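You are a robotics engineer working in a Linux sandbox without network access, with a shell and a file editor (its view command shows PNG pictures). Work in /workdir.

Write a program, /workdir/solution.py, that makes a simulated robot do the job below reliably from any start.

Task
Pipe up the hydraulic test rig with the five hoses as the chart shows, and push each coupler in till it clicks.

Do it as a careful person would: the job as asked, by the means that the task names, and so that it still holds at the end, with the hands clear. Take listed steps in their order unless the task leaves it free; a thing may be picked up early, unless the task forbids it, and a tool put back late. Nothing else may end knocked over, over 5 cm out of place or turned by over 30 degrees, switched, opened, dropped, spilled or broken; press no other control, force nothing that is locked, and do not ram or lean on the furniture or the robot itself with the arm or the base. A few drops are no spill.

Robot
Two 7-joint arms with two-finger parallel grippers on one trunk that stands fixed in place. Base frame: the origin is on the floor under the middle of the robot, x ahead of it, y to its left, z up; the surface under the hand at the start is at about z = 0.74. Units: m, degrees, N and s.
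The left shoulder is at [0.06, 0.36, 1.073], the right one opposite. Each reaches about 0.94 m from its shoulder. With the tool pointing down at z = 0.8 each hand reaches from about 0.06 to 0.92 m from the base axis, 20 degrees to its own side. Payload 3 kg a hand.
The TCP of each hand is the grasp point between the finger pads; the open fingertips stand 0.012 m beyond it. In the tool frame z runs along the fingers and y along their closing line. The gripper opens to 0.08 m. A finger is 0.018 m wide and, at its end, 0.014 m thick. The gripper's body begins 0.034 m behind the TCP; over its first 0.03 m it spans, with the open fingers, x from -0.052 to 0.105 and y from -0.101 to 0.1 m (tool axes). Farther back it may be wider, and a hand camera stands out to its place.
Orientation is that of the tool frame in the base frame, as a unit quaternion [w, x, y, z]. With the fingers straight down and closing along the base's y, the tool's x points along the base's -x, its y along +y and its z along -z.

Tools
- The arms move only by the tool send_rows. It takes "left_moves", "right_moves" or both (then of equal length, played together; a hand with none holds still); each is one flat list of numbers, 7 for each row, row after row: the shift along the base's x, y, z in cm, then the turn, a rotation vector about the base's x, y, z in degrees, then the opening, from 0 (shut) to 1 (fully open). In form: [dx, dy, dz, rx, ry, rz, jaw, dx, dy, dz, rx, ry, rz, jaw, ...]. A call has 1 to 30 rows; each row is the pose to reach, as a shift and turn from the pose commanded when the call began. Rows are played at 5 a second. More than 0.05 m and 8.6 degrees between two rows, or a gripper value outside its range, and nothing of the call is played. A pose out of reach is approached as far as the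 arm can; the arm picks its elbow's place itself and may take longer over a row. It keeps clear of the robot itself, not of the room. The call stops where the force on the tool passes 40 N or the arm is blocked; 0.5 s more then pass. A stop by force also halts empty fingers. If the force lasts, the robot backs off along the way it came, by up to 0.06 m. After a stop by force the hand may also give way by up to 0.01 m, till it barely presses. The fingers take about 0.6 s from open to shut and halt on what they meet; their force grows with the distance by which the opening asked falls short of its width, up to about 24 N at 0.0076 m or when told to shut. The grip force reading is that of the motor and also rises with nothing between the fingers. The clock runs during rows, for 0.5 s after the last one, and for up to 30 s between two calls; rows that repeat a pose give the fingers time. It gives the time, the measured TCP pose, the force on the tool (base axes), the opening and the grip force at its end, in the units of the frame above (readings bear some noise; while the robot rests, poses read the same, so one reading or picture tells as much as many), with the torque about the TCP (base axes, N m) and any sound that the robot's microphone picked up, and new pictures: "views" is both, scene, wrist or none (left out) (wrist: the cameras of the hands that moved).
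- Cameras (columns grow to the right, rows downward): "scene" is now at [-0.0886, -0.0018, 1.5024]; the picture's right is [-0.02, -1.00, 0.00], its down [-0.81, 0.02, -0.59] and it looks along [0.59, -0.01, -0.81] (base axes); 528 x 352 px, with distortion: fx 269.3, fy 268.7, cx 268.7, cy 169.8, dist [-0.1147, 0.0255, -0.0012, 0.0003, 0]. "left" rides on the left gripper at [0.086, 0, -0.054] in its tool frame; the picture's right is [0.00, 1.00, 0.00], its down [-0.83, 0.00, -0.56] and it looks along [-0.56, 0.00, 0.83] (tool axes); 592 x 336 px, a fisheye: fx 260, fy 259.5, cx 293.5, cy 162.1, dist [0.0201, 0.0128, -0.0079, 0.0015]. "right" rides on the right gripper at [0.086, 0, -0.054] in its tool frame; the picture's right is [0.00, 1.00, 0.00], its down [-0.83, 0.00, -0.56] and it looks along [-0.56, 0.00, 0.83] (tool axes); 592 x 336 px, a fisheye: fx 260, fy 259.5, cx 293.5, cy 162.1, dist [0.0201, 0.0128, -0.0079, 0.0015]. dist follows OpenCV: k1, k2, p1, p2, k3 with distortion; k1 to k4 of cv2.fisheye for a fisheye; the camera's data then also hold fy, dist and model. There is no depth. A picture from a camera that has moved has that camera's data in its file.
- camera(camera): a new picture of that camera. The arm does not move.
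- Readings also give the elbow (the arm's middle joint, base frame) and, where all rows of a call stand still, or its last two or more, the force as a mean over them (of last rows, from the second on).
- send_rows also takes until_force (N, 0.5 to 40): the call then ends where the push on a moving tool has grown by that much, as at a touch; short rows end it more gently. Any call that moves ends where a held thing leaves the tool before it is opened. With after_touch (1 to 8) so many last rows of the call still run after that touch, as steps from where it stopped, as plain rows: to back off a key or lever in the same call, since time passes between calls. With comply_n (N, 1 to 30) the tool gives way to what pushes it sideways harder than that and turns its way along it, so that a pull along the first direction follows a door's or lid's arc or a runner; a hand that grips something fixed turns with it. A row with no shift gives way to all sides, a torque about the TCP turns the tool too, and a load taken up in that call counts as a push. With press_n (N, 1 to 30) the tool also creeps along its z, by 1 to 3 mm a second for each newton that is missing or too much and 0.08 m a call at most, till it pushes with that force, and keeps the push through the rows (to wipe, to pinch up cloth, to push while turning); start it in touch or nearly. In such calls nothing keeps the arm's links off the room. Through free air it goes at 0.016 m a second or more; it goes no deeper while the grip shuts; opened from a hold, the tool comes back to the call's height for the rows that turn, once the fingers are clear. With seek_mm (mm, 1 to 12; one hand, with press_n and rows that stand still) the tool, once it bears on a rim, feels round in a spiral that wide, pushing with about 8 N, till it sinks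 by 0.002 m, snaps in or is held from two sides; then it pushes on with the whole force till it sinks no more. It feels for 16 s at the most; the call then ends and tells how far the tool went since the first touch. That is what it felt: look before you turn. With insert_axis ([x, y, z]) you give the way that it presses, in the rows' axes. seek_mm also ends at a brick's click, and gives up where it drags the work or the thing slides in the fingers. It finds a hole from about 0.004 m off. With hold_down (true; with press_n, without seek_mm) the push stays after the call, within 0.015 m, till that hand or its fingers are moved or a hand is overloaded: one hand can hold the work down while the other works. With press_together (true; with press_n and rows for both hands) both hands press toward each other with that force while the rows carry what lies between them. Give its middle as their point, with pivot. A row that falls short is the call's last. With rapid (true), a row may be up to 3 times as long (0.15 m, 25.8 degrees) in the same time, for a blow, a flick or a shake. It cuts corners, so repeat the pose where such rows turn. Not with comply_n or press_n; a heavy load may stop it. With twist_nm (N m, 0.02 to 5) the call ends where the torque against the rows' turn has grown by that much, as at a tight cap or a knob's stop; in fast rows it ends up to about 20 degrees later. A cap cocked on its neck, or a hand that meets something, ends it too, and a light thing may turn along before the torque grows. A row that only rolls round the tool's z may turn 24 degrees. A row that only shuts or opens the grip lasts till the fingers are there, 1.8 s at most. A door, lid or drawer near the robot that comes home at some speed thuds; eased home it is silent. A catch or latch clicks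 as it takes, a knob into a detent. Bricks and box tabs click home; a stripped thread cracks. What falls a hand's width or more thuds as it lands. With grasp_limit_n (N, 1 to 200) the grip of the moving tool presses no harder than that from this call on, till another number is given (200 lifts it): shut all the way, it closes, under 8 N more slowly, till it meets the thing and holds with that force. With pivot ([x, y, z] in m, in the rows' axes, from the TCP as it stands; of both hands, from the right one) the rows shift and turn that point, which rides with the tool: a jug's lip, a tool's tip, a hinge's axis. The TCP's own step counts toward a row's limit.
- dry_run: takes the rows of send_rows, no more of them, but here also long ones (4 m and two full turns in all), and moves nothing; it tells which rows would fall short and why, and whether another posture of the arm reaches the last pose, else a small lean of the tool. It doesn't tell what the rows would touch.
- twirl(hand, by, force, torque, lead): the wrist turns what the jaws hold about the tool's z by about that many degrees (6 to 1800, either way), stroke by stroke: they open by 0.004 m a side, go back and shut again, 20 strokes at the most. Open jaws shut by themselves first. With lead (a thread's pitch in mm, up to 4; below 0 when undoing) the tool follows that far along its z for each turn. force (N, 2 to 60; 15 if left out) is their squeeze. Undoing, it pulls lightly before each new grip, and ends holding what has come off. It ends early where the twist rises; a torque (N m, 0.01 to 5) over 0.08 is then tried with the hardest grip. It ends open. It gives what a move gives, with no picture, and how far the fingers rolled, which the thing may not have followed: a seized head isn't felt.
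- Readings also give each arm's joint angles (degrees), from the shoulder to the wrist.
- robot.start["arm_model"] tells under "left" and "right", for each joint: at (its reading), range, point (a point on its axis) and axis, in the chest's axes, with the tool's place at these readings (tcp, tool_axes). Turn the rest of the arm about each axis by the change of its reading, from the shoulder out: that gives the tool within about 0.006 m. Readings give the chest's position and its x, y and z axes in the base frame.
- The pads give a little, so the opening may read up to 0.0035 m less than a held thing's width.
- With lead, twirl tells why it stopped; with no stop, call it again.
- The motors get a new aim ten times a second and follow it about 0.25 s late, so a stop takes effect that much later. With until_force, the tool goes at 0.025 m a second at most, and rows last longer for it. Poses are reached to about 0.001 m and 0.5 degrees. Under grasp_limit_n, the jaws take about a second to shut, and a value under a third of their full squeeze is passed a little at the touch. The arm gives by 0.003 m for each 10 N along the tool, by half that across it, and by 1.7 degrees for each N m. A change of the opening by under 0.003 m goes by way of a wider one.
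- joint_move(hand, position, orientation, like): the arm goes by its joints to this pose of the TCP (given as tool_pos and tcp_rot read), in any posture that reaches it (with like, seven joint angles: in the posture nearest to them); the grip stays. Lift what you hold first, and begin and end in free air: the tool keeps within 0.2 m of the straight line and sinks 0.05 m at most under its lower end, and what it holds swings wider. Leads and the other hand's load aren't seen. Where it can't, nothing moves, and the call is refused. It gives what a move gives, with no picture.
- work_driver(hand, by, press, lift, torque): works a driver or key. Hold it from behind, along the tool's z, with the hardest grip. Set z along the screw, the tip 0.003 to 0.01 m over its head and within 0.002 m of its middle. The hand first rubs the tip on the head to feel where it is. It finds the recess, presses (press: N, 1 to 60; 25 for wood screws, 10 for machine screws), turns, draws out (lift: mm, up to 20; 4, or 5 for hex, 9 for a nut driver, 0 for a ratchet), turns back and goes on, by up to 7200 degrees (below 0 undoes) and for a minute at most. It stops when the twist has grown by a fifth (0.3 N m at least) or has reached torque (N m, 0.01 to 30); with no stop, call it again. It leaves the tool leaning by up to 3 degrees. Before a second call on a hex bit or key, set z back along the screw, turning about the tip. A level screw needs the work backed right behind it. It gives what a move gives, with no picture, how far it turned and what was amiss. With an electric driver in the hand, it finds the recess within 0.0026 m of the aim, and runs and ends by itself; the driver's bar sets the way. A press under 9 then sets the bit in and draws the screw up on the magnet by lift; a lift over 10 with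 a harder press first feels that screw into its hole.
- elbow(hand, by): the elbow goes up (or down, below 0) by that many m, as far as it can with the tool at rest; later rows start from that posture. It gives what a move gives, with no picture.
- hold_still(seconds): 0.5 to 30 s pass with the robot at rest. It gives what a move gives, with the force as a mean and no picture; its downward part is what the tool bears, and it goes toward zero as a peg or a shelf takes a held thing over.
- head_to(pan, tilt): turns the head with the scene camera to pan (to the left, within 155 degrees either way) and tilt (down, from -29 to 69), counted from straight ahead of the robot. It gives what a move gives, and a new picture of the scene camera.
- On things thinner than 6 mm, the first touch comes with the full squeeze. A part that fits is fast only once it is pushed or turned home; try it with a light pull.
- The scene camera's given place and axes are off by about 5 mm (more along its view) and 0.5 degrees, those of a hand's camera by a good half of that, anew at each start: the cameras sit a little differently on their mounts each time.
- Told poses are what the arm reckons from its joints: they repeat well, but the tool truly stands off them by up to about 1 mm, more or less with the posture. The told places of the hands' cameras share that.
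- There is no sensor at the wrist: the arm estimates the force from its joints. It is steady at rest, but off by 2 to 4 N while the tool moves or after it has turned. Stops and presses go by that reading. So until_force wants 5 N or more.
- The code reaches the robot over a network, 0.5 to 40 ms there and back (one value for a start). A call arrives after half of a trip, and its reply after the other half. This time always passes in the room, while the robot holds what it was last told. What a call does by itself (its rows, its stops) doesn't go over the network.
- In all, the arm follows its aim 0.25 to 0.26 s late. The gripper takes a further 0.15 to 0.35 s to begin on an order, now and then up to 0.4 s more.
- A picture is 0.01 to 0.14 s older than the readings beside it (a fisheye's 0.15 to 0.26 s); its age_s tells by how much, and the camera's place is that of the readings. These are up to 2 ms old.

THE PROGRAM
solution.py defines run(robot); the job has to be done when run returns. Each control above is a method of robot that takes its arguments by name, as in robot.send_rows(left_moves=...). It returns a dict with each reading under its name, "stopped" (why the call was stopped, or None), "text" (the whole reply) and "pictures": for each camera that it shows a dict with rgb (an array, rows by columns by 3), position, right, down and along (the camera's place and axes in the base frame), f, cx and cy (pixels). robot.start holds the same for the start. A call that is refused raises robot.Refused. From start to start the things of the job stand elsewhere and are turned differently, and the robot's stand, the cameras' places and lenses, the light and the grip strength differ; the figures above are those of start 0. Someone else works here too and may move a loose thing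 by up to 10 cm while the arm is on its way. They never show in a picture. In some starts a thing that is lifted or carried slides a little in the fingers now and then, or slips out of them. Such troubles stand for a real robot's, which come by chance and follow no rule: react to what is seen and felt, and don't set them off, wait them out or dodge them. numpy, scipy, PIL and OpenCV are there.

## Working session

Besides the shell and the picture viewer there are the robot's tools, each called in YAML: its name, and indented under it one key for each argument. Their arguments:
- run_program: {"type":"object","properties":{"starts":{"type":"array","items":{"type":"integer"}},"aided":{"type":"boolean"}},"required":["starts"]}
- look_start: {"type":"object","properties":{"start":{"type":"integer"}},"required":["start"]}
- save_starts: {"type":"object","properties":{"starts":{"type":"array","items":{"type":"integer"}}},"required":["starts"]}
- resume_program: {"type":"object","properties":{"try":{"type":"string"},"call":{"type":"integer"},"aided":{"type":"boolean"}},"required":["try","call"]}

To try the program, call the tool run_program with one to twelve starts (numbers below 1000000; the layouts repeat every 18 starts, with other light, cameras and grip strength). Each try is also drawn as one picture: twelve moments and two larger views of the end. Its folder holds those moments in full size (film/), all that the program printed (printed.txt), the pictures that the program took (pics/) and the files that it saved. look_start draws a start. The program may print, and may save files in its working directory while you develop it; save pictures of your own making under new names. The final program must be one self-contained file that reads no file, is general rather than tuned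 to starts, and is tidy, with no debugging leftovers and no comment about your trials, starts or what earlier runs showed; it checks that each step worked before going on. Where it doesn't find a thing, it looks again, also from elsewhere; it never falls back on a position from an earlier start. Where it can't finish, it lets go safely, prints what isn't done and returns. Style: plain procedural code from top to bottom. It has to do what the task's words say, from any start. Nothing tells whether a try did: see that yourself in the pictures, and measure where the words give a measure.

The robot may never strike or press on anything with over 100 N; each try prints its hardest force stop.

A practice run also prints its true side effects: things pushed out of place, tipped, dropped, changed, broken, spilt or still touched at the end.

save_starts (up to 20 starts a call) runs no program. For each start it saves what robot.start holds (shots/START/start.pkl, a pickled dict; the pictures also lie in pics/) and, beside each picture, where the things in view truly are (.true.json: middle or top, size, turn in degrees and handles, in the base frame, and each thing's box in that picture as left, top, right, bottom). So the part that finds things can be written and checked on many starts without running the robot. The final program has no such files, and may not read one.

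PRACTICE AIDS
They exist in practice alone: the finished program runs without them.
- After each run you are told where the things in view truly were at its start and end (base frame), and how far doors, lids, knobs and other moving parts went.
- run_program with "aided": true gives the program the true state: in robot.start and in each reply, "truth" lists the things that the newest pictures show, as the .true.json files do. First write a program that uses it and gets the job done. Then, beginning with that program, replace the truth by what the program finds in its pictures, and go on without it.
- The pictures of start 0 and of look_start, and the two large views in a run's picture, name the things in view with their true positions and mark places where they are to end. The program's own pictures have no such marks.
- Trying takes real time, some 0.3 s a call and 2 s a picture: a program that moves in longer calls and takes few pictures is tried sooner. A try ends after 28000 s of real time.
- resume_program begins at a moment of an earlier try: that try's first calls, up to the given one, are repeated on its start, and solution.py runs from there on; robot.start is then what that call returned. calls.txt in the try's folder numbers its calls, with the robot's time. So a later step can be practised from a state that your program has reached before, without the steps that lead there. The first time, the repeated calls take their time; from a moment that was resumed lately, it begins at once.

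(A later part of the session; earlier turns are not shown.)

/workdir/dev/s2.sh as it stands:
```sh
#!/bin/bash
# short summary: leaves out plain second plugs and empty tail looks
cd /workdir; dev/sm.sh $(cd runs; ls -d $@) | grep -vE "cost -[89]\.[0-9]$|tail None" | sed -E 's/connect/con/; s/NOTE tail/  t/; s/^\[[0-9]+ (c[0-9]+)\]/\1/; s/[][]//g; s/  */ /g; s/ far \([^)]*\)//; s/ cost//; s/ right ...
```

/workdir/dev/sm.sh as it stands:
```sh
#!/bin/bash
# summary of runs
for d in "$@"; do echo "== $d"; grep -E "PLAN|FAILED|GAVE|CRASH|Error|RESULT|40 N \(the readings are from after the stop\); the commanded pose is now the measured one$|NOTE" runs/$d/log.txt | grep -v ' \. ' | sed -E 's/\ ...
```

```bash
cd /workdir && cat src/50_plans.py
```

```text
# ---------------------------------------------------------------- planning

NO_PLAN = dict(cost=np.inf)
DETOUR = 4.0


def cheapest(plans):
    return min(plans, key=lambda plan: plan["cost"], default=NO_PLAN)


def holding(p, yaw, above=0.0, roll=0.0):
    """The tool's pose that holds a sleeve's middle over the point p of the rig's frame.

    In free air the hand leans away from a near shoulder, so that the elbow need not fold right up.
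    """
    tcp = p + above * Z + turn(Z, yaw) @ turn(X, roll) @ [-GRIP_BACK, 0.0, GRIP_Z - AXIS_Z]
    tcp, tool = rig_pose(*tcp, yaw, TILT, roll)
    outward = min((at_height(tcp - 0.3 * tool[:, 2] - shoulder(hand), 0.0) for hand in HANDS), key=norm)
    away = min(190 * (0.385 - norm(outward)), 250 * above, -450 * (p[0] + 0.105), 25.0)
    return tcp, turn(np.cross(Z, outward), max(away, 0.0)) @ tool


def lean(port):
    """How far the hand rolls about the coupler at a port, to keep aside of the tipper's barrel."""
    return 36.0 if PORT_NAMES[port] == "TIP" else 0.0


def before_port(port, out, above=0.0):
    """The tool's pose with the sleeve that far from a port."""
    return holding(PORTS[port] - (SLEEVE_END + out) * X, 0.0, above, lean(port))


def hands_for(*points):
    """The hands that may go to all these points while the other one is parked."""
    return [hand for hand in HANDS if all(p[1] > -0.15 if hand == "left" else p[1] < 0.20 for p in points)]


def ends_of(bench, colour):
    return [end for end in bench["ends"] if end["colour"] == colour]


def whole_line(end):
    """Points 5 mm apart from the front of an end's sleeve back along its hose."""
    return np.r_[end["p"] + np.arange(0.01, -0.016, -0.005)[:, None] * heading(end["yaw"]), end["trail"]]


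def in_loops(points, colours, margin=0.027):
    """Which points lie in or close by the loops that these hoses make once they are plugged in."""
    inside = np.zeros(len(points), bool)
    for sides in [PORTS[world["chart"][colour], 1] for colour in colours]:
        inside |= (points[:, 0] > -0.113 - margin) & (np.abs(points[:, 1] - sides.mean()) < np.ptp(sides) / 2 + margin)
    return inside


def begun():
    return [colour for colour in COLOURS if ports_of(colour, True)]


def other_hoses(bench, colour):
    """Search trees of the places that all other hoses, and the plugged ones, cover.

    The brass and the shadows of this hose's own couplers are left out.
    """
    found = {}
    for other in COLOURS:
        level = bench if ports_of(other, False) else bench["loops"]
        points = level["corner"] + np.argwhere(covered_by(level, other)[::2, ::2]) / 500
        for end in ends_of(bench, colour):
            local = (points - end["p"][:2]) @ turn(Z, end["yaw"])[:2, :2]
            points = points[(np.abs(local) > [0.026, dict(yellow=0.008, black=0.014).get(other, 0.0)]).any(1)]
        if level is not bench:
            points = points[in_loops(points, [other])]
        lines = [np.r_[[end["p"] + TIP_END * heading(end["yaw"])], whole_line(end)] for end in ends_of(bench, other)]
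        found[other] = np.concatenate([points] + [np.repeat(line[:, :2], 3, 0) for line in lines])
    return {name: cKDTree(np.concatenate([np.full((3, 2), 9.0)] + [found[other] for other in colours if other != colour]))
            for name, colours in (("all", COLOURS), ("plugged", begun()))}


def room_at(others, points, which="all"):
    """How far points are from the other hoses; stray specks do not count."""
    return others[which].query(np.asarray(points)[..., :2], 3)[0][..., -1]


def grip_cost(hand, p, yaw):
    """What it costs to set the fingers down where they have been before, or inside a loop, round which a hose would wind."""
    count = sum(hand == before and norm((p - place)[:2]) < 0.015 and abs(wrap(yaw - turned)) < 20
                for before, place, turned in world["tried"])
    enclosed = in_loops(p[None], [colour for colour in COLOURS if not ports_of(colour, False)], -0.005)[0]
    return (0.0, 3.0, 12.0, np.inf)[min(count, 3)] + 15.0 * enclosed


def grip_room(others, p, yaw):
    """The free room round the open fingers at a coupler; below zero where the hand cannot go."""
    if hand_gap(*holding(p, yaw), GAPE, world["plugged"]) < 0.006 or p[0] < BENCH_FRONT + 0.008:
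        return -1.0
    return float(room_at(others, p + patch(range(-14, 7, 4), range(-27, 28, 3)) @ turn(Z, yaw).T).min())


def crowding(others, p, yaw):
    """From 0, where a coupler could be gripped with room to spare, to 1, where it could not."""
    return float(np.clip(1 - grip_room(others, p, yaw) / 0.035, 0, 1)) ** 2


def landings(others, colour, first, second, creep):
    """Where a hose's free end may lie while the first is in its port: (cost, place, yaw), best first.

    The bent hose works it farther from the rig by up to creep.
    """
    def place(depth):
        aside = np.sqrt((LENGTHS[colour] - 0.08) ** 2 - (depth - 0.07) ** 2) * np.sign(first - second)
        return np.array([-depth, PORTS[first, 1] + aside, AXIS_Z]), yaw_of([0.11 - depth, aside])

    depths = np.arange(0.16, 0.25, 0.02)
    crowds = np.array([crowding(others, *place(depth)) for depth in depths])
    found = [(12 * crowds[(depths >= depth) & (depths < depth + creep)].mean() + 15 * abs(depth - 0.165), *place(depth))
             for depth in depths[:4]]
    return sorted(found, key=lambda landing: landing[0])


def resting_places(others, colour, tail):
    """Where to lay down a coupler whose hose runs to the point tail: (cost, place, yaw), best first."""
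    if ports_of(colour, True):
        return landings(others, colour, *ports_of(colour, True), *ports_of(colour, False), 0.03)
    found, home = [], PORTS[world["chart"][colour], 1].mean()
    for depth, side in itertools.product((0.16, 0.185, 0.21), np.arange(-0.46, 0.39, 0.04)):
        p, yaw = np.array([-depth, side, AXIS_Z]), 80.0 if side > tail[1] else -80.0
        found.append((8 * crowding(others, p, yaw) + 10 * (depth - 0.16) + 6 * abs(side - home)
                      + 15 * max(0.0, 0.8 * LENGTHS[colour] - abs(side - tail[1])), p, yaw))
    return sorted(found, key=lambda place: place[0])


def way_up(p, yaw, high=OVER):
    """From a grip on the bench up, and far enough from the rig to turn the hand."""
    return [holding(p, yaw), holding(p, yaw, OVER), holding(np.minimum(p, [-0.125, 9, 9]), yaw, high)]


def way_in(port):
    return [before_port(port, 0.05), before_port(port, -0.005)]


def way_draping(colour, port, p, past, pull=0.0):
    """Carries a hanging hose sideways past the place p, lets its tail settle, and draws it back there on the way to a port.

    It first pulls the hose by so much farther from the rig. At the end the hand leans so that its camera sees the tail.
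    """
    high, top, roll = LENGTHS[colour] - 0.07, p + HANG * X + past * Y, lean(port) or 16 * np.sign(past)
    low = np.array([p[0] + 0.07, (top[1] + 2 * PORTS[port, 1]) / 3, AXIS_Z])
    return ([holding(top - pull * X, 0.0, high)] + [holding(top, 0.0, high - down) for down in np.linspace(0, 0.04, 8)]
            + [holding(low, 0.0, 0.12, lean(port)), holding(PORTS[port] - 0.08 * X, 0.0, 0.05, roll)])


def plan_second(end, first, port):
    """The cheapest way to take a lying end to its hose's second port, turned so that it makes a plain loop."""
    p, yaw = end["p"], end["yaw"]
    natural = 120 * np.sign(first - port)
    between = np.array([min(p[0] / 2 - 0.05, -0.125), (p[1] + PORTS[port, 1]) / 2, AXIS_Z])
    way = [holding(p, yaw, 0.04), holding(between, (natural + wrap(yaw - natural)) / 2, 0.09, lean(port) / 2),
           before_port(port, 0.095, 0.05)]
    plans = []
    for hand in hands_for(p, PORTS[port]):
        q, cost = best_posture(hand, way_up(p, yaw)[:2] + way + way_in(port))
        plans.append(dict(step=connect, cost=cost + grip_cost(hand, p, yaw), hand=hand, q=q, way=way, port=port, tail=p))
    return cheapest(plans)


def plan_first(end, others):
    """The cheapest way to plug in an end of a loose hose, trailing its other end to where it can be gripped."""
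    colour, best = end["colour"], NO_PLAN
    rise, caught = way_up(end["p"], end["yaw"]), in_loops(end["trail"][-1:], begun()).any()
    if end["under"]:
        rise.append(holding(np.array([HANG - 0.17, end["p"][1], AXIS_Z]), 0.0, LENGTHS[colour] - 0.07))
    for first, second in itertools.permutations(world["chart"][colour]):
        for cost, p, yaw in landings(others, colour, first, second, 0.05)[:3]:
            if not hands_for(end["p"], PORTS[first]) or cost + 1 >= best["cost"]:
                break
            cost += 2 * plan_second(dict(p=p, yaw=yaw + 15 * np.sign(yaw)), first, second)["cost"]
            for past, pull, doubt in ((0.11 * np.sign(yaw), 0.07, 0.0), (0.07 * np.sign(yaw), 0.03, 1.0)):
                way = rise + way_draping(colour, first, p, past, pull * caught)
                for hand in hands_for(end["p"], PORTS[first], p + past * Y) if cost + doubt + 0.6 < best["cost"] else ():
                    q, effort = best_posture(hand, way + way_in(first))
                    best = cheapest([best, dict(step=connect, hand=hand, q=q, way=way[1:], port=first, tail=p, past=past,
                                                cost=cost + doubt + effort + grip_cost(hand, end["p"], end["yaw"]))])
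    return best


def plan_connect(end, others):
    done, free = ports_of(end["colour"], True), ports_of(end["colour"], False)
    room = grip_room(others, end["p"], end["yaw"])
    if room < 0.003 or end["score"] == 0:
        return NO_PLAN
    plan = plan_second(end, *done, *free) if done else plan_first(end, others)
    return dict(plan, cost=plan["cost"] + 2 * max(0.0, 1 - room / 0.012), grip=(end["p"], end["yaw"]))


def way_swinging(end, k, yaw, askew, goal, goal_yaw):
    """The spot and the way for a grip on point k of a half plugged hose that bring its end to goal, keeping it slack."""
    p, port = whole_line(end)[k], PORTS[ports_of(end["colour"], True)[0]]
    overhang = max(LENGTHS[end["colour"]] - norm(end["p"] - port), 0.0) if end["p"][0] < BENCH_FRONT else 0.0
    spot, spot_yaw = goal - (0.005 * (k - 2) + overhang) * heading(goal_yaw), goal_yaw + askew
    between = np.minimum(0.45 * (p + spot) + 0.1 * port, [-0.125, 9, AXIS_Z])
    return spot, [holding(p, yaw, 0.05), holding(between, yaw + wrap(spot_yaw - yaw) / 2, 0.09),
                  holding(spot, spot_yaw, 0.06), holding(spot, spot_yaw, 0.015)]


def way_shifting(end, k, yaw, askew, goal, goal_yaw):
    """The same for a loose hose. It is dragged, unless that might sweep it or another one off the bench: then it is lifted out."""
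    line, behind, onward = whole_line(end), 0.005 * (k - 2), np.sign(goal_yaw) * Y
    spot, hanging = goal - min(behind, 0.1) * onward, LENGTHS[end["colour"]] - behind
    spot_yaw = (goal_yaw if behind < 0.05 else yaw_of(onward)) + 180 * round(askew / 180)
    if behind < 0.05 and line[-1, 0] > BENCH_FRONT + 0.03 and end["under"] <= set(begun()):
        way = way_up(line[k], yaw) + [holding(spot, spot_yaw, 0.08)]
    else:
        high = max(hanging - 0.06, OVER)
        way = way_up(line[k], yaw, high) + [holding(spot - max(hanging - HANG - 0.02, 0.0) * onward, spot_yaw, high)]
    return spot, way[1:] + [holding(spot, spot_yaw, 0.015)]


def relay_grips(end, others):
    """Where the fingers fit round an end's sleeve or the hose behind it: (cost, hand, index on its line, yaw, askew)."""
    grips, line = [], whole_line(end)
    for k in [0, 2] * (end["score"] > 0) + list(range(9, min(len(line) - 2, 32 if end["colour"] in begun() else 40), 2)):
        slant = 15 if k <= 2 else 30
        for askew in (0, 180, -slant, slant, 180 - slant, slant - 180):
            yaw = wrap(yaw_of(line[max(k - 2, 0)] - line[k + 2]) + askew)
            room = grip_room(others, line[k], yaw) if abs(yaw) < 145 else 0.0
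            for hand in hands_for(line[k]) if room > 0.003 else ():
                cost = (0.15 * k or 1.5) + abs(yaw) / 200 + (askew % 180 > 0) + 0.01 / room + grip_cost(hand, line[k], yaw)
                grips.append((cost, hand, k, yaw, askew))
    return sorted(grips)


def plan_relay(end, others):
    """Grips an end that cannot be plugged from where it lies, or the hose behind it, and lays it elsewhere."""
    line, way_over = whole_line(end), way_swinging if end["colour"] in begun() else way_shifting
    places, usable, best = resting_places(others, end["colour"], line[-1]), {}, NO_PLAN
    for first_cost, hand, k, yaw, askew in relay_grips(end, others)[:60]:
        if first_cost + places[0][0] + 3 >= best["cost"] or best_posture(hand, way_up(line[k], yaw))[1] == np.inf:
            continue
        for cost, goal, goal_yaw in [place for place in places if hand in hands_for(place[1])][:3]:
            spot, way = way_over(end, k, yaw, askew, goal, goal_yaw)
            if tuple(goal) not in usable:
                usable[tuple(goal)] = plan_connect(dict(end, p=goal, yaw=goal_yaw, score=1, under=set()), others)["cost"]
            unturned = max((k - 2) / 16, 1 - abs(wrap(goal_yaw + askew - yaw)) / 60)
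            in_vain = np.clip(unturned, 0, 1) * max(0.0, 1 - norm(spot - line[k]) / 0.06)
            cost += first_cost + min(usable[tuple(goal)] / 2, 25.0) + 14 * in_vain
            if cost + 1 < best["cost"] and hand in hands_for(spot) and hand_gap(*way[-1], GAPE, world["plugged"]) > 0.006:
                q, effort = best_posture(hand, way_up(line[k], yaw)[:2] + way)
                best = cheapest([best, dict(step=relay, cost=cost + effort, hand=hand, q=q, way=way, grip=(line[k], yaw), tail=line[-1])])
    return best


def plan_rake(end, others):
    """Draws an end that lies close to the rig away from it with shut fingers: from behind, or pressing on its hose."""
    rakes, line = [], whole_line(end)
    for k, pressing in itertools.product(range(2, min(len(line) - 2, 33), 2), (False, True)):
        behind, along = 0.005 * (k - 2), unit(line[k + 2] - line[k - 2])
        if end["p"][0] < -0.145 or abs(along[0]) > 0.75 or (pressing and behind < 0.04):
            continue
        edge = at_height(line[k], 0.0) + X * (-0.004 if pressing else (0.013 if behind < 0.03 else 0.009) + 0.016 * abs(along[0]))
        starts = [(edge - tool_axes(0, tilt) @ [0.009, 0.0, FINGERTIP], tilt) for tilt in (15, 22, 28)]
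        starts = [(tcp, tilt) for tcp, tilt in starts if hand_gap(*rig_pose(*tcp, tilt=tilt), 0.0, world["plugged"]) > 0.003]
        for (tcp, tilt), depth in itertools.product(starts[:1], (0.08, 0.12, 0.145, 0.17, 0.2)):
            aside = np.sign(along[1]) * max(0.0, 0.05 - behind) * (tcp[0] < -0.02)
            goal = np.array([-depth, tcp[1] + aside, tcp[2]])
            room = room_at(others, np.linspace(tcp, goal - 0.01 * X, 30))
            swept = np.maximum.accumulate(room < 0.014).mean() * (depth + tcp[0])
            lies = np.array([min(end["p"][0], 0.9 * max(0.0, behind - 0.03) - depth - 0.017), end["p"][1] + aside, AXIS_Z])
            crowd = crowding(others, lies, -np.sign(along[1]) * np.clip(140 - 1150 * behind, 35, 120))
            cost = 30 * abs(behind - 0.04) + 1.5 * pressing + tilt / 20 + 4 * (room[0] < 0.02) + 40 * swept + 6 * crowd
            cost += 20 * abs(depth - 0.16) + 10 * (depth < 0.1)
            if depth + tcp[0] > 0.03 and room_at(others, np.linspace(tcp, goal, 30), "plugged").min() > 0.014:
                for hand in hands_for(tcp, goal):
                    extra = grip_cost(hand, tcp, 0.0) + 0.3 * ((hand == "left") != (tcp[1] > 0))
                    rakes.append((cost + extra, hand, tcp, goal, tilt, pressing))
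    for cost, hand, tcp, goal, tilt, pressing in sorted(rakes, key=lambda option: option[0])[:24]:
        way = [rig_pose(*p, tilt=tilt) for p in (tcp + 0.17 * Z - 0.02 * X, tcp + 0.11 * Z, tcp + 0.012 * Z, goal)]
        if min(hand_gap(*pose, 0.0, world["plugged"]) for pose in poses_along(way, 0.015, 8)) > 0.003:
            q, effort = best_posture(hand, way + [rig_pose(*goal + 0.15 * Z, tilt=TILT)])
            if effort < np.inf:
                return dict(step=rake, cost=cost + effort + 1, hand=hand, q=q, way=way, grip=(tcp, 0.0), pressing=pressing)
    return NO_PLAN


def crossing_over(bench, end):
    """The colours of the hoses that cross over this end's hose."""
    cover = on_map(bench, end["trail"][2:-4])
    hidden = cover[cover[:, COLOURS.index(end["colour"])] < 0.25]
    return {colour for k, colour in enumerate(COLOURS) if (hidden[:, k] > 0.5).any()}


def hindrance(bench, colour):
    """A cost for starting on a hose that lies under a loose one, or whose loop will cover one; less if it might fall."""
    loose = set(COLOURS) - {colour, *begun()}
    cost = 3.0 * any(crossing_over(bench, end) & loose for end in ends_of(bench, colour))
    cost -= 9.0 * any(whole_line(end)[:, 0].min() < BENCH_FRONT + 0.008 for end in ends_of(bench, colour))
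    for lines in [[whole_line(end)[6:12] for end in ends_of(bench, other)] for other in loose]:
        now, then = [sum(in_loops(line, colours).any() for line in lines) for colours in (begun(), begun() + [colour])]
        cost += 2.0 * (then - now) + 10.0 * (then == len(lines) > now)
    return cost


def plan_hose(bench, colour, planners):
    """The cheapest of these planners' steps for one hose."""
    plans, others = [], other_hoses(bench, colour)
    grippable = any(end["score"] > 0 and grip_room(others, end["p"], end["yaw"]) > 0.003 for end in ends_of(bench, colour))
    for planner, end in itertools.product(planners, ends_of(bench, colour)):
        plan = planner(dict(end, under=crossing_over(bench, end)), others)
        if plan["cost"] < np.inf:
            extra = 6.0 * grippable if planner is plan_rake else 0.0 if colour in begun() else hindrance(bench, colour)
            extra -= 10.0 * (colour in begun())
            plans.append(dict(plan, end=end, cost=plan["cost"] + extra + DETOUR * (planner is not plan_connect)))
            dbg('  option', colour, plan['step'].__name__, end['p'][:2].round(3), end['yaw'], plan['hand'], plan.get('port'), 'cost %.1f' % plans[-1]['cost'])
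    return cheapest(plans)


def plan_next(bench):
    """The best next step: a begun hose comes first, and plugging in before laying a hose ready."""
    best, loose = NO_PLAN, [colour for colour in COLOURS if colour not in begun()]
    for colours, planners, good_enough in ((begun(), [plan_connect], -4), (begun(), [plan_relay, plan_rake], 2),
                                           (loose, [plan_connect], DETOUR + 3), (loose, [plan_relay, plan_rake], 0)):
        best = cheapest([best] + [plan_hose(bench, colour, planners) for colour in colours])
        if best["cost"] < good_enough:
            break
    return best
```

```bash
cd /workdir && cat src/60_steps.py
```

```text
# ---------------------------------------------------------------- the steps of the job

def touch_down(hand, depth):
    """Lowers the hand till it touches, slowly where the bench should be, by depth below."""
    way = [shifted(hand, -down * Z)[0] for down in np.arange(depth - 0.003, depth + 0.006, 0.0008)]
    if not move(hand, way, speed=0.012, until_force=6)["stopped"]:
        raise Failed("the fingers did not meet the bench")
    dbg('touch', round(to_rig(world[hand]["p"])[2], 4))


def close_look(hand, end):
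    """Follows a lying coupler with the hand's camera till the hand stands right over it; gives its place and yaw."""
    colour, p, yaw = end["colour"], end["p"], end["yaw"]
    for _ in range(3):
        glide(hand, [holding(p, yaw, 0.045)], hold=1)
        view = look(hand, 'close_' + colour)
        before = p, yaw
        p, yaw, match = fit_lying(view, colour, p, yaw)
        if match < 1.2:
            around = bench_map(view, *(before[0][:2, None] + np.arange(-0.075, 0.075, 0.001)))
            near = [other for other in find_ends(around) if other["colour"] == colour]
            p, yaw = (near[0]["p"], near[0]["yaw"]) if near else (p + X, yaw)
        if norm(p - end["p"]) > 0.035 or abs(wrap(yaw - end["yaw"])) > 30 or hand_gap(*holding(p, yaw), GAPE, world["plugged"]) < 0.002:
            break
        if match >= 1.2 and norm(p - before[0]) < 0.009 and abs(wrap(yaw - before[1])) < 17:
            return p, yaw
    raise Failed(f"the {colour} coupler does not lie where it did")


def pick_up(plan, others):
    """Grips a coupler's sleeve, or the hose at the plan's grip; gives how far ahead of the TCP that is held."""
    hand, end, (p, yaw), exact = plan["hand"], plan["end"], plan["grip"], "port" in plan
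    arm = world[hand]
    swing(hand, *holding(p, yaw, OVER), rehearse(hand, plan["q"][None], way_up(p, yaw)[:2])[0][0])
    arm["opening"] = GAPE + np.clip(grip_room(others, p, yaw) - 0.007, 0, 0.008)
    if exact:
        p, yaw = close_look(hand, end)
    glide(hand, [holding(p, yaw, 0.028), holding(p, yaw, 0.016)], speed=0.1)
    for force in (6, 8):
        if not move(hand, [holding(p, yaw, 0.0003)], speed=0.012, until_force=force)["stopped"]:
            break
    if to_rig(arm["p"])[2] > GRIP_Z + 0.002:
        raise Failed("the fingers came down on something")
    set_fingers(hand, 0.0)
    if not (0.0105 if exact else 0.001) < arm["width"] < 0.0152:
        set_fingers(hand, GAPE)
        raise Failed(f"the fingers missed the {end['colour']} hose")
    arm["holds"] = True
    return (from_rig(p) - arm["p"]) @ heading(world["rig_yaw"] + yaw) + 0.0008


def lay_down(hand):
    """Lowers what the hand holds onto the bench, lets go and rises."""
    move(hand, shifted(hand, (GRIP_Z + 0.003 - to_rig(world[hand]["p"])[2]) * Z), speed=0.025, until_force=7)
    set_fingers(hand, GAPE)
    p, yaw = at_height(to_rig(world[hand]["p"]), AXIS_Z), yaw_of(-world[hand]["R"][:, 0]) - world["rig_yaw"]
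    move(hand, [holding(p + GRIP_BACK * heading(yaw), yaw, above) for above in (0.013, 0.023, 0.033, 0.13)])


def line_up(hand, colour, port, ahead):
    """Looks at the held coupler and its port; gives the tool's pose with the coupler level and its tip at the port's mouth."""
    glide(hand, [before_port(port, 0.05)], speed=0.1, hold=1)
    view = look(hand, 'held_' + colour)
    p, R, match = fit_held(view, colour, ahead)
    ring = find_ring(view, from_rig(PORTS[port]), 0.005)
    dbg('ring', None if ring is None else (1000 * (to_rig(ring) - PORTS[port])).round(1), 'ahead %.4f' % ahead)
    if ring is None:
        ring = from_rig(PORTS[port])
    tip = (p + TIP_END * R[:, 0] - view["tool_p"]) @ view["tool_R"]
    rise = np.degrees(np.arcsin(R[:, 0] @ view["tool_R"] @ tool_axes(0, TILT)[2]))
    for left in range(8) if match > 0.9 else ():
        tool = before_port(port, 0)[1] @ turn(Y, rise - left)
        if hand_gap(ring - tool @ tip + (TIP_END - SLEEVE_END) * heading(world["rig_yaw"]), tool, 0.014) > 0:
            dbg('rise %.1f left %d' % (rise, left))
            return ring - tool @ tip, tool
    raise Failed(f"the {colour} coupler has slid in the fingers")


def push(hand, goal, force):
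    """Moves the TCP slowly toward goal till the force has grown by so much, and eases off; gives the reply."""
    arm = world[hand]
    reply = move(hand, [(goal, arm["aim"][1])], speed=0.012, until_force=force)
    if not reply["stopped"]:
        move(hand, [(arm["p"], arm["aim"][1])])
    return reply


def plug_in(hand, colour, port, ahead):
    """Feels the held coupler into its port, pushes till it clicks, tries it with a light pull and lets go."""
    arm, inward = world[hand], heading(world["rig_yaw"])
    for _ in range(3):
        mouth, tool = line_up(hand, colour, port, ahead)
        glide(hand, [(mouth - 0.012 * inward, tool), (mouth - 0.005 * inward, tool)], speed=0.1)
        reply = move(hand, hold=20, press_n=18, seek_mm=4, insert_axis=inward.tolist())
        dbg('depth', (1000 * (arm['p'] - mouth)).round(1), 'snap' in reply["text"], (reply['stopped'] or '')[30:60])
        if "snap" not in reply["text"] and (arm["p"] - mouth) @ inward > 0.003:
            reply = push(hand, arm["p"] + 0.012 * inward, 22)
            dbg('pushed', (1000 * (arm['p'] - mouth)).round(1), 'snap' in reply["text"])
        if "snap" in reply["text"]:
            break
    else:
        raise Failed(f"the {colour} coupler does not click in {PORT_NAMES[port]}")
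    home = arm["aim"]
    if not touched(push(hand, home[0] - 0.008 * inward, 7)):
        raise Failed(f"the {colour} coupler does not hold in {PORT_NAMES[port]}")
    dbg('pull', (1000 * (arm['p'] - home[0])).round(1))
    world["plugged"].add(port)
    move(hand, [home], hold=1)
    set_fingers(hand, 0.022)
    glide(hand, shifted(hand, -0.004 * inward - 0.03 * tool[:, 2]), speed=0.06)
    glide(hand, shifted(hand, -0.04 * inward + 0.11 * Z))


def settle_tail(plan, others):
    """Drapes the held hose again, farther out, while its tail is seen too near the rig to be gripped."""
    hand, colour, place, farther = plan["hand"], plan["end"]["colour"], plan["tail"], 0.0
    for _ in range(2):
        bench = bench_map(look(hand, 'tail_' + colour), MAP_X, place[1] + np.arange(-0.1, 0.1, 0.001))
        tails = [end for end in find_ends(bench) if end["colour"] == colour and end["score"] > 1.7]
        tail = max(tails, key=lambda end: end["score"], default=None)
        dbg('NOTE tail', tail and (tail['p'][:2].round(3), round(tail['yaw']), round(tail['score'], 1)))
        if not tail or tail["p"][0] < place[0] + 0.015 or grip_room(others, tail["p"] + 0.006 * X, tail["yaw"]) > 0.003:
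            return
        farther = min(farther + tail["p"][0] - place[0], 0.07)
        ways = [way_draping(colour, plan["port"], place - part * farther * X, plan["past"]) for part in (1.0, 0.6, 0.3)]
        ways = [way for way in ways if can_follow(hand, way + way_in(plan["port"]))]
        if not ways:
            return
        glide(hand, ways[0], speed=0.15, hold=1)


def connect(plan, others):
    ahead = pick_up(plan, others)
    glide(plan["hand"], plan["way"], speed=0.15, hold=1)
    if "past" in plan:
        settle_tail(plan, others)
    plug_in(plan["hand"], plan["end"]["colour"], plan["port"], ahead)


def relay(plan, others):
    pick_up(plan, others)
    glide(plan["hand"], plan["way"], speed=0.15)
    lay_down(plan["hand"])


def rake(plan, others):
    hand, way = plan["hand"], plan["way"]
    swing(hand, *way[0], plan["q"])
    glide(hand, way[1:3], opening=0.0, speed=0.12)
    touch_down(hand, 0.012)
    rise = -0.001 if plan["pressing"] else 0.001
    move(hand, shifted(hand, rise * Z) + shifted(hand, at_height(way[3][0] - way[2][0], rise)), speed=0.025, until_force=15)
    upright = world[hand]["p"] + 0.15 * Z, tool_axes(world["rig_yaw"], TILT)
    glide(hand, shifted(hand, 0.004 * heading(world["rig_yaw"]) + 0.004 * Z) + [upright])


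def lift_clear(hand):
    arm = world[hand]
    if arm["p"][2] < TABLE_Z + 0.16:
        move(hand, [(at_height(arm["p"], TABLE_Z + 0.17) - 0.01 * heading(world["rig_yaw"]), arm["R"])], speed=0.12)


def back_out(plan, others):
    """After a step that failed: lays down what the hand still holds and lifts it clear."""
    hand = plan["hand"]
    arm, inward = world[hand], heading(world["rig_yaw"])
    if not arm["holds"] or arm["width"] < 0.0015:
        lift_clear(hand)
        return
    move(hand, shifted(hand, min(0.0, -0.065 - to_rig(arm["p"])[0]) * inward), speed=0.05)
    move(hand, [(at_height(arm["p"], max(arm["p"][2], TABLE_Z + 0.11)) - 0.03 * inward, arm["R"])], speed=0.1)
    places = [place for place in resting_places(others, plan["end"]["colour"], plan["tail"]) if hand in hands_for(place[1])]
    for _, p, yaw in places[:12] + [(0.0, *plan["grip"])]:
        way = [holding(p, yaw, 0.08), holding(p, yaw, 0.02)]
        if can_follow(hand, way):
            move(hand, way, speed=0.12)
            break
    lay_down(hand)


def lookout(hand, vantage=0):
    """The poses from which a hand's camera overlooks its half of the bench."""
    x, side, z, tilt = ((-0.08, 0.26, 0.26, -22), (-0.12, 0.17, 0.23, -15), (-0.02, 0.33, 0.32, -25))[vantage]
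    return rig_pose(x, side if hand == "left" else -side, z, tilt=tilt)


def parked(hand):
    return rig_pose(-0.10, 0.50 if hand == "left" else -0.45, 0.28, tilt=-10)


def survey(vantage=0):
    """Maps the hoses with both hands' cameras, and checks that the plugged ones are still in their ports."""
    for hand in sorted(HANDS, key=lambda hand: abs(to_rig(world[hand]["p"])[1])):
        swing(hand, *lookout(hand, vantage))
        if world[hand]["opening"] > 0:
            set_fingers(hand, 0.0)
    views = [look(hand, 'over') for hand in HANDS]
    bench = map_hoses(views)
    pulled_out = {port for colour in COLOURS for port in ports_of(colour, True) if not sits_in_port(bench, views, colour, port)}
    if pulled_out and vantage == 0:
        dbg('NOTE pulled out', pulled_out)
        world["plugged"] -= pulled_out
        bench = map_hoses(views)
    dbg('ENDS', *['%s(%.0f,%.0f,%.0f)%.1f' % (e['colour'][:3], *1000 * e['p'][:2], e['yaw'], e['score']) for e in bench['ends']])
    return bench


def locate_rig(robot):
    """Finds the rig with the head's camera, then exactly from its ports with the hands' cameras."""
    p, yaw, score = find_rig(as_view(robot.start["pictures"]["scene"]))
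    for pan, tilt in ((0, 52), (0, 40), (25, 50), (-25, 50)):
        if score < 0.68:
            for hand, side in zip(HANDS, (0.36, -0.36)):
                swing(hand, np.array([0.42, side, 1.12]), tool_axes(0))
            p, yaw, score = max((p, yaw, score), find_rig(as_view(robot.head_to(pan=pan, tilt=tilt)["pictures"]["scene"])),
                                key=lambda found: found[2])
    dbg('rig', p, yaw, score)
    if score < 0.5:
        raise Failed("the rig is not to be seen")
    world.update(rig_p=p, rig_yaw=yaw)
    for shift in (0.0, 0.03, -0.03):
        views = []
        for hand in HANDS:
            swing(hand, *lookout(hand))
        p, yaw, _ = find_rig(look("left" if shift else "right", 'rig'), np.r_[world["rig_p"][:2], world["rig_yaw"]])
        dbg('rig', p, yaw, _)
        world.update(rig_p=p, rig_yaw=yaw)
        for hand, sides in zip(HANDS, ((0.2, 0.05), (-0.26, -0.08))):
            for side in sides:
                glide(hand, [rig_pose(-0.055, side + shift, 0.125, tilt=TILT)], hold=1)
                views.append(look(hand, 'ports'))
            glide(hand, [lookout(hand)])
        if fit_ports(views) >= 4 and fit_ports(views) >= 10:
            return
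    raise Failed("the rig's ports are not to be seen")


def look_at_chart():
    for hand, side, tilt in (("right", -0.06, 15), ("left", 0.10, 15), ("right", -0.15, 25), ("left", 0.04, 25)):
        glide(hand, [rig_pose(0.02, side, 0.32, tilt=tilt)], hold=1)
        chart = read_chart(look(hand, 'chart'))
        glide(hand, [lookout(hand)])
        if chart:
            return chart
    raise Failed("the chart cannot be read")


def set_up(robot):
    take_readings(robot.start)
    for hand in HANDS:
        arm = world[hand]
        mount = find_mount(as_view(robot.start["pictures"][hand]), arm["width"])
        arm.update(aim=(arm["p"], arm["R"]), opening=0.08, holds=False, mount=np.zeros(6) if mount is None else mount)
    locate_rig(robot)
    world["chart"] = look_at_chart()


def carry_out(plan, others):
    idle = HANDS[plan["hand"] == "left"]
    world["tried"].append((plan["hand"], *plan["grip"]))
    dbg('PLAN', _n[0] - 1, plan['step'].__name__, plan['hand'], plan['end']['colour'], plan['end']['p'][:2].round(3), PORT_NAMES[plan['port']] if 'port' in plan else 'at %d,%d,%d%s' % (*1000 * plan['grip'][0][:2], plan['grip'][1], ' press' * plan.get('pressing', 0)), 'far', plan.get('tail', X)[:2].round(3), 'cost %.1f' % plan['cost'])
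    try:
        swing(idle, *parked(idle))
        plan["step"](plan, others)
    except Failed as failure:
        dbg('FAILED', failure)
        print("Trying anew:", failure)
        back_out(plan, others)
    if plan.get("port") in world["plugged"]:
        world["tried"].pop()


def pipe_up():
    """Looks, plans and acts till all ports are plugged; where there is no plan, looks again from elsewhere."""
    vantage = 0
    for steps_left in range(50, -1, -1):
        try:
            bench = survey(vantage)
            plan = plan_next(bench)
        except Failed as failure:
            dbg('FAILED survey', failure)
            print("No look at the bench:", failure)
            plan = NO_PLAN
            for hand in HANDS:
                lift_clear(hand)
        vantage = vantage + 1 if plan["cost"] == np.inf else 0
        if len(world["plugged"]) == len(PORTS) or vantage == 3 or steps_left == 0:
            return
        if vantage == 0:
            carry_out(plan, other_hoses(bench, plan["end"]["colour"]))


def run(robot):
    world.update(robot=robot, arm_model=robot.start["arm_model"], chest=np.array(robot.start["chest position"]), left={}, right={},
                 rig_p=np.array([9.0, 0.0, TABLE_Z]), rig_yaw=0.0, plugged=set(), tried=[])
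    try:
        set_up(robot)
        pipe_up()
    except Failed as failure:
        dbg('GAVE UP', failure)
        print("Stopped:", failure)
    missing = [name for port, name in enumerate(PORT_NAMES) if port not in world["plugged"]]
    dbg('RESULT', missing)
    print("Not connected: " + ", ".join(missing) if missing else "All ten couplers are in.")
```

```bash
cd /workdir && dev/s2.sh 030_start68 030_start74 030_start80 | cut -c1-170
```

```text
== 030_start68
c21 7 con L blue -.154 .384 TANK 5.4
c46 12 con R green -.199 .185 DOWN 7.1
c54 FAILED the R stop 9 (right hand): the held thing L the tool
c59 15 rake R yellow -.089 -.068 at -67,-156,0 9.2
c69 17 rake L red -.035 .059 at -23,118,0 press 9.4
c79 19 con L red -.129 .059 PUMP 4.7
c104 24 rake R yellow -.104 -.07 at -98,-138,0 12.5
c114 26 rake R black -.05 -.552 at -37,-512,0 14.6
c125 28 relay L red -.185 .004 at -128,132,36 14.5
c131 FAILED the fingers missed the red hose
c137 30 relay R red -.188 .004 at -128,131,35 14.1
c143 FAILED the fingers missed the red hose
c149 32 relay L red -.191 .003 at -132,121,-135 14.1
c171 FAILED the L stop 14 (left hand): the held thing left the tool
c198 41 relay L green -.203 -.093 at -179,-22,-104 12.6
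c234 47 con R green -.206 -.017 DOWN 4.0
c245 t ((-.101, .008), 60, 2.1)
c248 t ((-.116, .028), 81, 2.0)
c264 53 rake R green -.132 .024 at -111,-15,0 -3.7
c296 59 con R yellow -.182 -.066 UP 5.3
c307 t ((-.154, .059), 72, 2.9)
c343 68 con R black -.195 -.542 TIP 3.5
c390 RESULT 
== 030_start74
c21 7 con L blue -.235 -.107 TANK 5.8
c31 t ((-.154, .028), -72, 2.2)
c67 16 con R black -.12 -.045 C 6.0
c77 t ((-.105, -.367), -66, 2.1)
c80 t ((-.138, -.342), 90, 2.1)
c116 26 rake L red -.05 -.017 at -40,42,0 8.6
c126 28 con R yellow -.143 -.3 UP 2.6
c150 33 relay L yellow -.281 -.144 at -246,-141,6 -3.1
c186 39 con L red -.154 -.02 PUMP 4.9
c194 FAILED the L stop 11 (left hand): the held thing left the tool
c198 42 con L red -.167 -.052 PUMP 2.1
c244 51 relay L green -.043 .396 at -43,396,87 6.7
c259 53 con R green -.182 -.139 DOWN 2.0
c305 RESULT 
== 030_start80
c20 7 con R black -.213 .002 TIP 4.1
c66 16 con R yellow -.077 -.426 UP 5.2
c92 21 relay L yellow -.281 -.14 at -246,-141,1 -1.3
c128 27 con L blue -.196 .065 TANK 7.2
c138 t ((-.14 , .036), -60, 2.3)
c160 FAILED the L stop 13 (left hand): the held thing left the tool
c187 39 relay L green -.059 .433 at -59,432,93 1.7
c202 41 con R green -.211 .163 DOWN 1.9
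c248 50 relay L red -.05 .144 at -112,213,-39 1.6
c262 52 con L red -.175 .061 PUMP 2.7
c272 t ((-.097, -.019), -69, 2.4)
c311 RESULT 
```

```bash
cd /workdir && awk '/c104\]/,/c200\]/' runs/030_start68/log.txt | grep -vE "fit |option" | sed -E 's/ q [-0-9 ]+//' | cut -c1-210 | head -130
```

```text
[233 c104] pic 25 over right
[233 c104] ENDS blu(-173,59,-88)0.0 red(-185,5,-93)2.0 yel(-99,-355,-81)2.6 yel(-104,-70,75)2.5 gre(-138,-95,-84)2.1 gre(-203,205,102)2.1 bla(-131,-208,108)2.6 bla(-48,-563,-84)2.4
[233 c104] PLAN 24 rake right yellow [-0.104 -0.07 ] at -98,-138,0 far [1. 0.] cost 12.5
[254 c105]    . joint l [-99.7, 498.8, 280.1] F [3.1, 1.5, -0.7] w 0.0 28.0
[257 c106]    . joint r [-118.1, -138.7, 184.1] F [0.2, -0.4, -0.6] w 0.0 31.1
[259 c107]    . send_ r [-98.0, -139.2, 26.5] F [-0.6, -0.7, 2.9] w 0.0 30.9
[262 c108]    . send_ r [-98.9, -138.8, 13.8] F [2.2, 0.1, -0.8] w 0.0 31.1STOP stopped in row 13 (right hand): the force on the tool changed by as much as was asked; the commanded pose now lies on the row's li
[262 c108] touch 0.0138
[267 c109]    . send_ r [-199.6, -138.7, 14.6] F [-0.4, 0.0, -1.3] w 0.0 30.8
[269 c110]    . send_ r [-199.6, -138.4, 164.1] F [-0.9, 1.9, -0.3] w 0.0 30.7
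[272 c111]    . joint r [-80.1, -260.6, 259.8] F [-3.2, -1.2, -4.4] w 0.0 30.8
[274 c112]    . joint l [-79.5, 260.7, 260.1] F [3.2, -0.8, 0.4] w 0.0 27.9
[274 c113] pic 26 over left
[274 c114] pic 27 over right
[274 c114] ENDS blu(-174,54,-90)0.0 red(-186,5,-93)2.1 yel(-110,-336,-60)2.6 yel(-179,-66,78)2.4 gre(-203,205,102)2.1 gre(-203,-92,-117)2.0 bla(-191,-225,132)2.6 bla(-50,-552,-81)2.4
[274 c114] PLAN 26 rake right black [-0.05  -0.552] at -37,-512,0 far [1. 0.] cost 14.6
[290 c115]    . joint l [-99.9, 501.1, 279.9] F [3.3, -0.4, 0.3] w 0.0 27.4
[292 c116]    . joint r [-57.8, -513.1, 183.9] F [-1.3, -0.1, -0.7] w 0.0 30.7
[294 c117]    . send_ r [-37.7, -511.8, 26.1] F [-0.4, 0.1, 0.1] w 0.0 31.2
[297 c118]    . send_ r [-36.9, -511.9, 13.7] F [0.3, 0.5, 1.0] w 0.0 31.4STOP stopped in row 11 (right hand): the force on the tool changed by as much as was asked; the commanded pose now lies on the row's lin
[297 c118] touch 0.0137
[302 c119]    . send_ r [-140.8, -504.5, 14.4] F [-0.9, -1.8, -0.9] w 0.0 30.7
[304 c120]    . send_ r [-169.8, -502.2, 15.3] F [0.4, 0.8, 0.3] w 0.0 30.7
[305 c121]    . send_ r [-169.5, -501.9, 165.6] F [0.0, 1.2, -0.7] w 0.0 30.8
[307 c122]    . joint l [-80.3, 260.2, 260.0] F [2.7, 1.7, -1.6] w 0.0 27.7
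[309 c123]    . joint r [-80.2, -259.8, 259.6] F [0.2, -1.7, -1.6] w 0.0 31.5
[309 c124] pic 28 over left
[309 c125] pic 29 over right
[309 c125] ENDS blu(-174,54,-91)0.0 red(-185,4,-90)2.1 yel(-121,-344,-69)2.6 yel(-179,-67,78)2.4 gre(-202,205,102)2.1 gre(-203,-93,-117)2.1 bla(-190,-226,135)2.5 bla(-196,-542,-120)2.5
[309 c125] PLAN 28 relay left red [-0.185  0.004] at -128,132,36 far [-0.013  0.156] cost 14.5
[326 c126]    . joint r [-100.6, -450.1, 279.8] F [-0.1, -0.5, -1.1] w 0.0 31.1
[329 c127]    . joint l [-132.6, 129.7, 128.6] F [3.0, 2.5, 2.2] w 0.0 27.8
[331 c128]    . send_ l [-133.2, 129.2, 30.8] F [3.5, 2.3, 0.0] w 0.033 0.1
[333 c129]    . send_ l [-133.2, 129.6, 14.6] F [-1.5, 0.5, 2.1] w 0.033 0.0
[335 c130]    . send_ l [-133.2, 129.6, 14.6] F [-1.3, 0.2, 1.8] w 0.0 31.2
[337 c131]    . send_ l [-133.2, 129.6, 14.6] F [-1.1, 0.3, 1.7] w 0.025 0.0
[337 c131] FAILED the fingers missed the red hose
[339 c132]    . send_ l [-143.0, 129.7, 170.2] F [-0.3, -0.1, 0.2] w 0.025 0.1
[341 c133]    . joint l [-80.0, 260.1, 260.3] F [-0.7, -1.8, 1.1] w 0.025 0.0
[343 c134]    . send_ l [-79.9, 260.0, 260.3] F [-1.1, -1.8, 0.5] w 0.0 31.3
[345 c135]    . joint r [-80.1, -261.1, 259.7] F [-1.3, 0.5, -1.5] w 0.0 31.2
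[345 c136] pic 30 over left
[345 c137] pic 31 over right
[345 c137] ENDS blu(-176,51,-93)0.0 red(-188,4,-93)2.1 yel(-121,-344,-69)2.6 yel(-179,-66,81)2.4 gre(-203,204,102)2.1 gre(-203,-93,-117)2.0 bla(-191,-226,135)2.6 bla(-196,-542,-117)2.5
[345 c137] PLAN 30 relay right red [-0.188  0.004] at -128,131,35 far [-0.012  0.155] cost 14.1
[361 c138]    . joint l [-99.8, 500.1, 280.4] F [-1.0, -2.5, -0.5] w 0.0 31.0
[364 c139]    . joint r [-132.6, 127.3, 128.6] F [-0.8, 0.6, 0.1] w 0.0 31.2
[366 c140]    . send_ r [-132.3, 128.3, 29.9] F [-0.9, -1.0, -0.8] w 0.033 0.1
[368 c141]    . send_ r [-132.1, 128.3, 14.7] F [-0.6, 1.5, 0.0] w 0.033 0.0
[370 c142]    . send_ r [-132.1, 128.3, 14.7] F [-0.4, 1.1, 0.0] w 0.0 30.6
[372 c143]    . send_ r [-132.1, 128.3, 14.6] F [-0.4, 1.0, 0.0] w 0.025 0.1
[372 c143] FAILED the fingers missed the red hose
[373 c144]    . send_ r [-142.0, 128.3, 169.4] F [-0.8, 1.3, -0.8] w 0.025 0.0
[376 c145]    . joint r [-80.6, -260.4, 260.5] F [1.0, 1.2, -1.9] w 0.025 0.0
[377 c146]    . send_ r [-80.4, -260.5, 260.1] F [1.1, 1.3, -2.0] w 0.0 31.2
[379 c147]    . joint l [-79.4, 259.7, 259.9] F [-0.2, -1.8, -0.1] w 0.0 31.4
[379 c148] pic 32 over left
[379 c149] pic 33 over right
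[379 c149] ENDS blu(-176,49,-97)0.0 red(-191,3,-99)2.1 yel(-121,-343,-69)2.5 yel(-179,-66,81)2.4 gre(-201,203,102)2.0 gre(-203,-93,-117)2.0 bla(-190,-226,135)2.6 bla(-196,-542,-120)2.5
[379 c149] PLAN 32 relay left red [-0.191  0.003] at -132,121,-135 far [-0.011  0.152] cost 14.1
[396 c150]    . joint r [-100.3, -450.7, 280.6] F [2.1, 2.7, 0.4] w 0.0 31.0
[400 c151]    . joint l [-129.1, 124.9, 129.2] F [1.4, -4.7, -3.7] w 0.0 30.9
[402 c152]    . send_ l [-129.2, 124.6, 29.3] F [2.0, -3.8, -2.7] w 0.033 0.1
[404 c153]    . send_ l [-129.5, 124.6, 14.6] F [-0.1, -1.1, 0.3] w 0.033 0.1
[405 c154]    . send_ l [-129.6, 124.6, 14.6] F [-1.1, -0.8, 0.5] w 0.0025 39.8
[407 c155]    . send_ l [-136.0, 133.9, 29.4] F [-3.7, -0.7, -1.6] w 0.0025 39.8
[408 c156]    . send_ l [-136.0, 134.2, 17.1] F [1.7, 1.2, 1.5] w 0.0025 40.1
[410 c157]    . send_ l [-136.0, 134.2, 17.1] F [1.7, 1.3, 1.5] w 0.0245 0.0
[412 c158]    . send_ l [-136.0, 134.7, 144.0] F [3.2, 0.0, 0.0] w 0.0245 0.0
[415 c159]    . joint l [-80.2, 259.9, 260.2] F [0.2, 2.7, 4.2] w 0.0245 0.0
[417 c160]    . send_ l [-79.5, 260.0, 260.2] F [0.6, 3.3, 4.1] w 0.0 26.9
[419 c161]    . joint r [-80.0, -259.9, 260.6] F [2.0, 1.3, -2.2] w 0.0 31.2
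[419 c162] pic 34 over left
[419 c163] pic 35 over right
[419 c163] ENDS blu(-174,45,-90)2.0 red(-230,24,-129)2.0 yel(-122,-343,-69)2.6 yel(-179,-66,78)2.4 gre(-203,205,102)2.1 gre(-203,-92,-117)2.0 bla(-191,-226,135)2.6 bla(-197,-541,-120)2.5
[419 c163] PLAN 34 connect left red [-0.23   0.024] P far [-0.23   0.024] cost -9.4
[422 c164]    . joint r [-99.7, -449.5, 280.4] F [0.5, 2.0, -1.5] w 0.0 30.8
[425 c165]    . joint l [-226.8, 28.3, 129.2] F [0.7, 3.1, 0.2] w 0.0 26.8
[426 c166]    . send_ l [-227.1, 28.0, 59.3] F [1.6, 0.1, 0.5] w 0.033 0.1
[426 c167] pic 36 close_red left
[428 c168]    . send_ l [-225.3, 31.8, 30.7] F [-0.3, -0.8, 2.0] w 0.033 0.0
[430 c169]    . send_ l [-225.4, 31.5, 14.7] F [2.0, 0.1, -0.1] w 0.033 0.0
[432 c170]    . send_ l [-225.5, 31.6, 14.7] F [1.8, 0.2, 0.1] w 0.0134 40.1
[435 c171]    . send_ l [-160.7, 35.8, 105.3] F [2.9, 2.6, 0.9] w 0.0 31.1STOP stopped in row 14 (left hand): the held thing left the tool; the commanded pose is now the measured one
[435 c171] FAILED the left hand: stopped in row 14 (left hand): the held thing left the tool
[436 c172]    . send_ l [-170.9, 35.8, 168.6] F [2.4, 2.9, 0.4] w 0.0 31.4
[438 c173]    . joint l [-80.0, 260.1, 260.4] F [-1.2, 2.0, 1.7] w 0.0 31.0
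[441 c174]    . joint r [-79.8, -260.9, 260.1] F [1.4, 1.9, 0.4] w 0.0 30.6
[441 c175] pic 37 over left
[441 c176] pic 38 over right
[441 c176] ENDS blu(-177,51,-98)0.0 red(-216,9,-126)2.3 yel(-121,-343,-69)2.6 yel(-179,-66,78)2.4 gre(-203,205,102)2.1 gre(-203,-92,-117)2.1 bla(-191,-226,132)2.6 bla(-196,-541,-117)2.5
[441 c176] PLAN 37 connect left red [-0.216  0.009] P far [-0.216  0.009] cost -9.2
[444 c177]    . joint r [-100.1, -450.2, 279.9] F [0.6, 1.8, -0.5] w 0.0 31.2
[447 c178]    . joint l [-212.8, 12.8, 129.3] F [4.9, -0.5, -1.9] w 0.0 31.7
[448 c179]    . send_ l [-213.5, 13.1, 59.2] F [1.9, 0.4, -0.9] w 0.028 0.1
[448 c180] pic 39 close_red left
[450 c181]    . send_ l [-214.9, 13.1, 30.0] F [2.5, 0.4, -1.3] w 0.028 0.1
[452 c182]    . send_ l [-214.6, 13.1, 14.5] F [-1.0, -0.6, 1.3] w 0.028 0.1
[454 c183]    . send_ l [-214.5, 13.1, 14.4] F [-0.5, -0.4, 1.4] w 0.0121 39.4
[458 c184]    . send_ l [-109.5, 37.2, 106.7] F [-1.5, 4.6, 3.4] w 0.012 39.4
[460 c185]    . send_ l [-64.9, 36.8, 56.7] F [-2.4, 6.0, 2.8] w 0.012 40.0
[460 c186] pic 40 held_red left
[460 c186] ring [-0.   0.2  0.2] ahead 0.0062
[460 c186] rise 0.3 left 0
[462 c187]    . send_ l [-30.9, 37.0, 57.8] F [-1.0, 4.8, 4.4] w 0.012 39.6
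[466 c188]    . send_ l [-14.7, 37.0, 57.8] F [-4.5, 4.1, 3.8] w 0.012 40.5STOP stopped in row 19 (left hand): it sank and bears again, or is held from two sides; the commanded pose is now the measured one the 
[466 c188] depth [11.5 -0.1 -0. ] True  it sank and bears again, or i
[467 c189]    . send_ l [-15.0, 37.0, 57.8] F [0.0, -1.0, 0.4] w 0.012 40.0STOP stopped in row 3 (left hand): the force on the tool changed by as much as was asked; the commanded pose now lies on the row's line
[467 c189] pull [-0.3  0.   0. ]
[468 c190]    . send_ l [-15.0, 37.0, 57.8] F [-0.6, -0.8, 0.3] w 0.012 39.8
[470 c191]    . send_ l [-14.9, 37.0, 57.8] F [0.4, -0.6, 0.1] w 0.022 0.0
[471 c192]    . send_ l [-23.5, 37.0, 87.0] F [1.5, 1.4, -1.8] w 0.022 0.0
[472 c193]    . send_ l [-64.2, 37.1, 196.7] F [1.4, 1.5, -0.4] w 0.022 0.1
[474 c194]    . joint l [-79.7, 259.6, 260.4] F [0.3, -2.3, -0.2] w 0.022 0.1
[475 c195]    . send_ l [-79.8, 259.6, 260.3] F [0.1, -2.3, -0.4] w 0.0 30.6
[477 c196]    . joint r [-80.4, -260.7, 259.9] F [2.1, 0.4, -0.1] w 0.0 31.0
[477 c197] pic 41 over left
[477 c198] pic 42 over right
[477 c198] ENDS blu(-175,45,-90)2.2 yel(-121,-344,-69)2.6 yel(-179,-66,78)2.4 gre(-203,205,102)2.1 gre(-203,-93,-117)2.1 bla(-190,-226,135)2.5 bla(-196,-542,-117)2.5
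[477 c198] PLAN 41 relay left green [-0.203 -0.093] at -179,-22,-104 far [-0.2    0.184] cost 12.6
[494 c199]    . joint r [-99.9, -449.0, 280.3] F [1.4, 0.9, -0.9] w 0.0 30.7
[497 c200]    . joint l [-177.7, -17.7, 129.8] F [2.4, -1.0, -4.1] w 0.0 31.2
```

```bash
cd /workdir && ls runs/030_start68 | head -30; ls runs/030_start68/film; cat runs/030_start68/printed.txt; cat dev/seq.py
```

```text
001_rig.pkl
002_ports.pkl
003_ports.pkl
004_ports.pkl
005_ports.pkl
006_chart.pkl
007_over.pkl
008_over.pkl
009_close_blue.pkl
010_tail_blue.pkl
011_held_blue.pkl
012_over.pkl
013_over.pkl
014_close_green.pkl
015_over.pkl
016_over.pkl
017_over.pkl
018_over.pkl
019_over.pkl
020_over.pkl
021_close_red.pkl
022_tail_red.pkl
023_held_red.pkl
024_over.pkl
025_over.pkl
026_over.pkl
027_over.pkl
028_over.pkl
029_over.pkl
030_over.pkl
00_0s.png
01_23s.png
02_50s.png
03_99s.png
04_141s.png
05_197s.png
06_269s.png
07_345s.png
08_441s.png
09_581s.png
10_715s.png
11_839s.png
Trying anew: the right hand: stopped in row 9 (right hand): the held thing left the tool
Trying anew: the fingers missed the red hose
Trying anew: the fingers missed the red hose
Trying anew: the left hand: stopped in row 14 (left hand): the held thing left the tool
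All ten couplers are in.
import sys; sys.path.insert(0,'/workdir'); exec(open('/workdir/dev/lib.py').read())
# usage: seq.py rundir [from to [cols]] : top-down colour pictures of all surveys
def top(vs,step=0.002):
    xs=np.arange(0.04,-0.31,-step); ys=np.arange(0.52,-0.58,-step)
    g=np.stack(np.meshgrid(xs,ys,[AXIS_Z],indexing='ij'),-1)[:,:,0]
    P=[sample(cv2.GaussianBlur(v['rgb'],(0,0),0.6),project(v,from_rig(g))) for v in vs]
    P=[p*190/np.median(p[40:120,200:320],(0,1)) for p in P]
    return u8(np.where((ys>0)[None,:,None],P[0],P[1]))
if __name__=='__main__':
    fs=sorted(glob.glob('runs/%s/*over.pkl'%sys.argv[1])); prs=list(zip(fs[::2],fs[1::2]))
    if len(sys.argv)>2: prs=[p for p in prs if int(sys.argv[2])<=int(os.path.basename(p[0])[:3])<=int(sys.argv[3])]
    mont([label(top([shot(a),shot(b)]),os.path.basename(a)[:3],(3,170)) for a,b in prs],3,'tmp/a.png')
```

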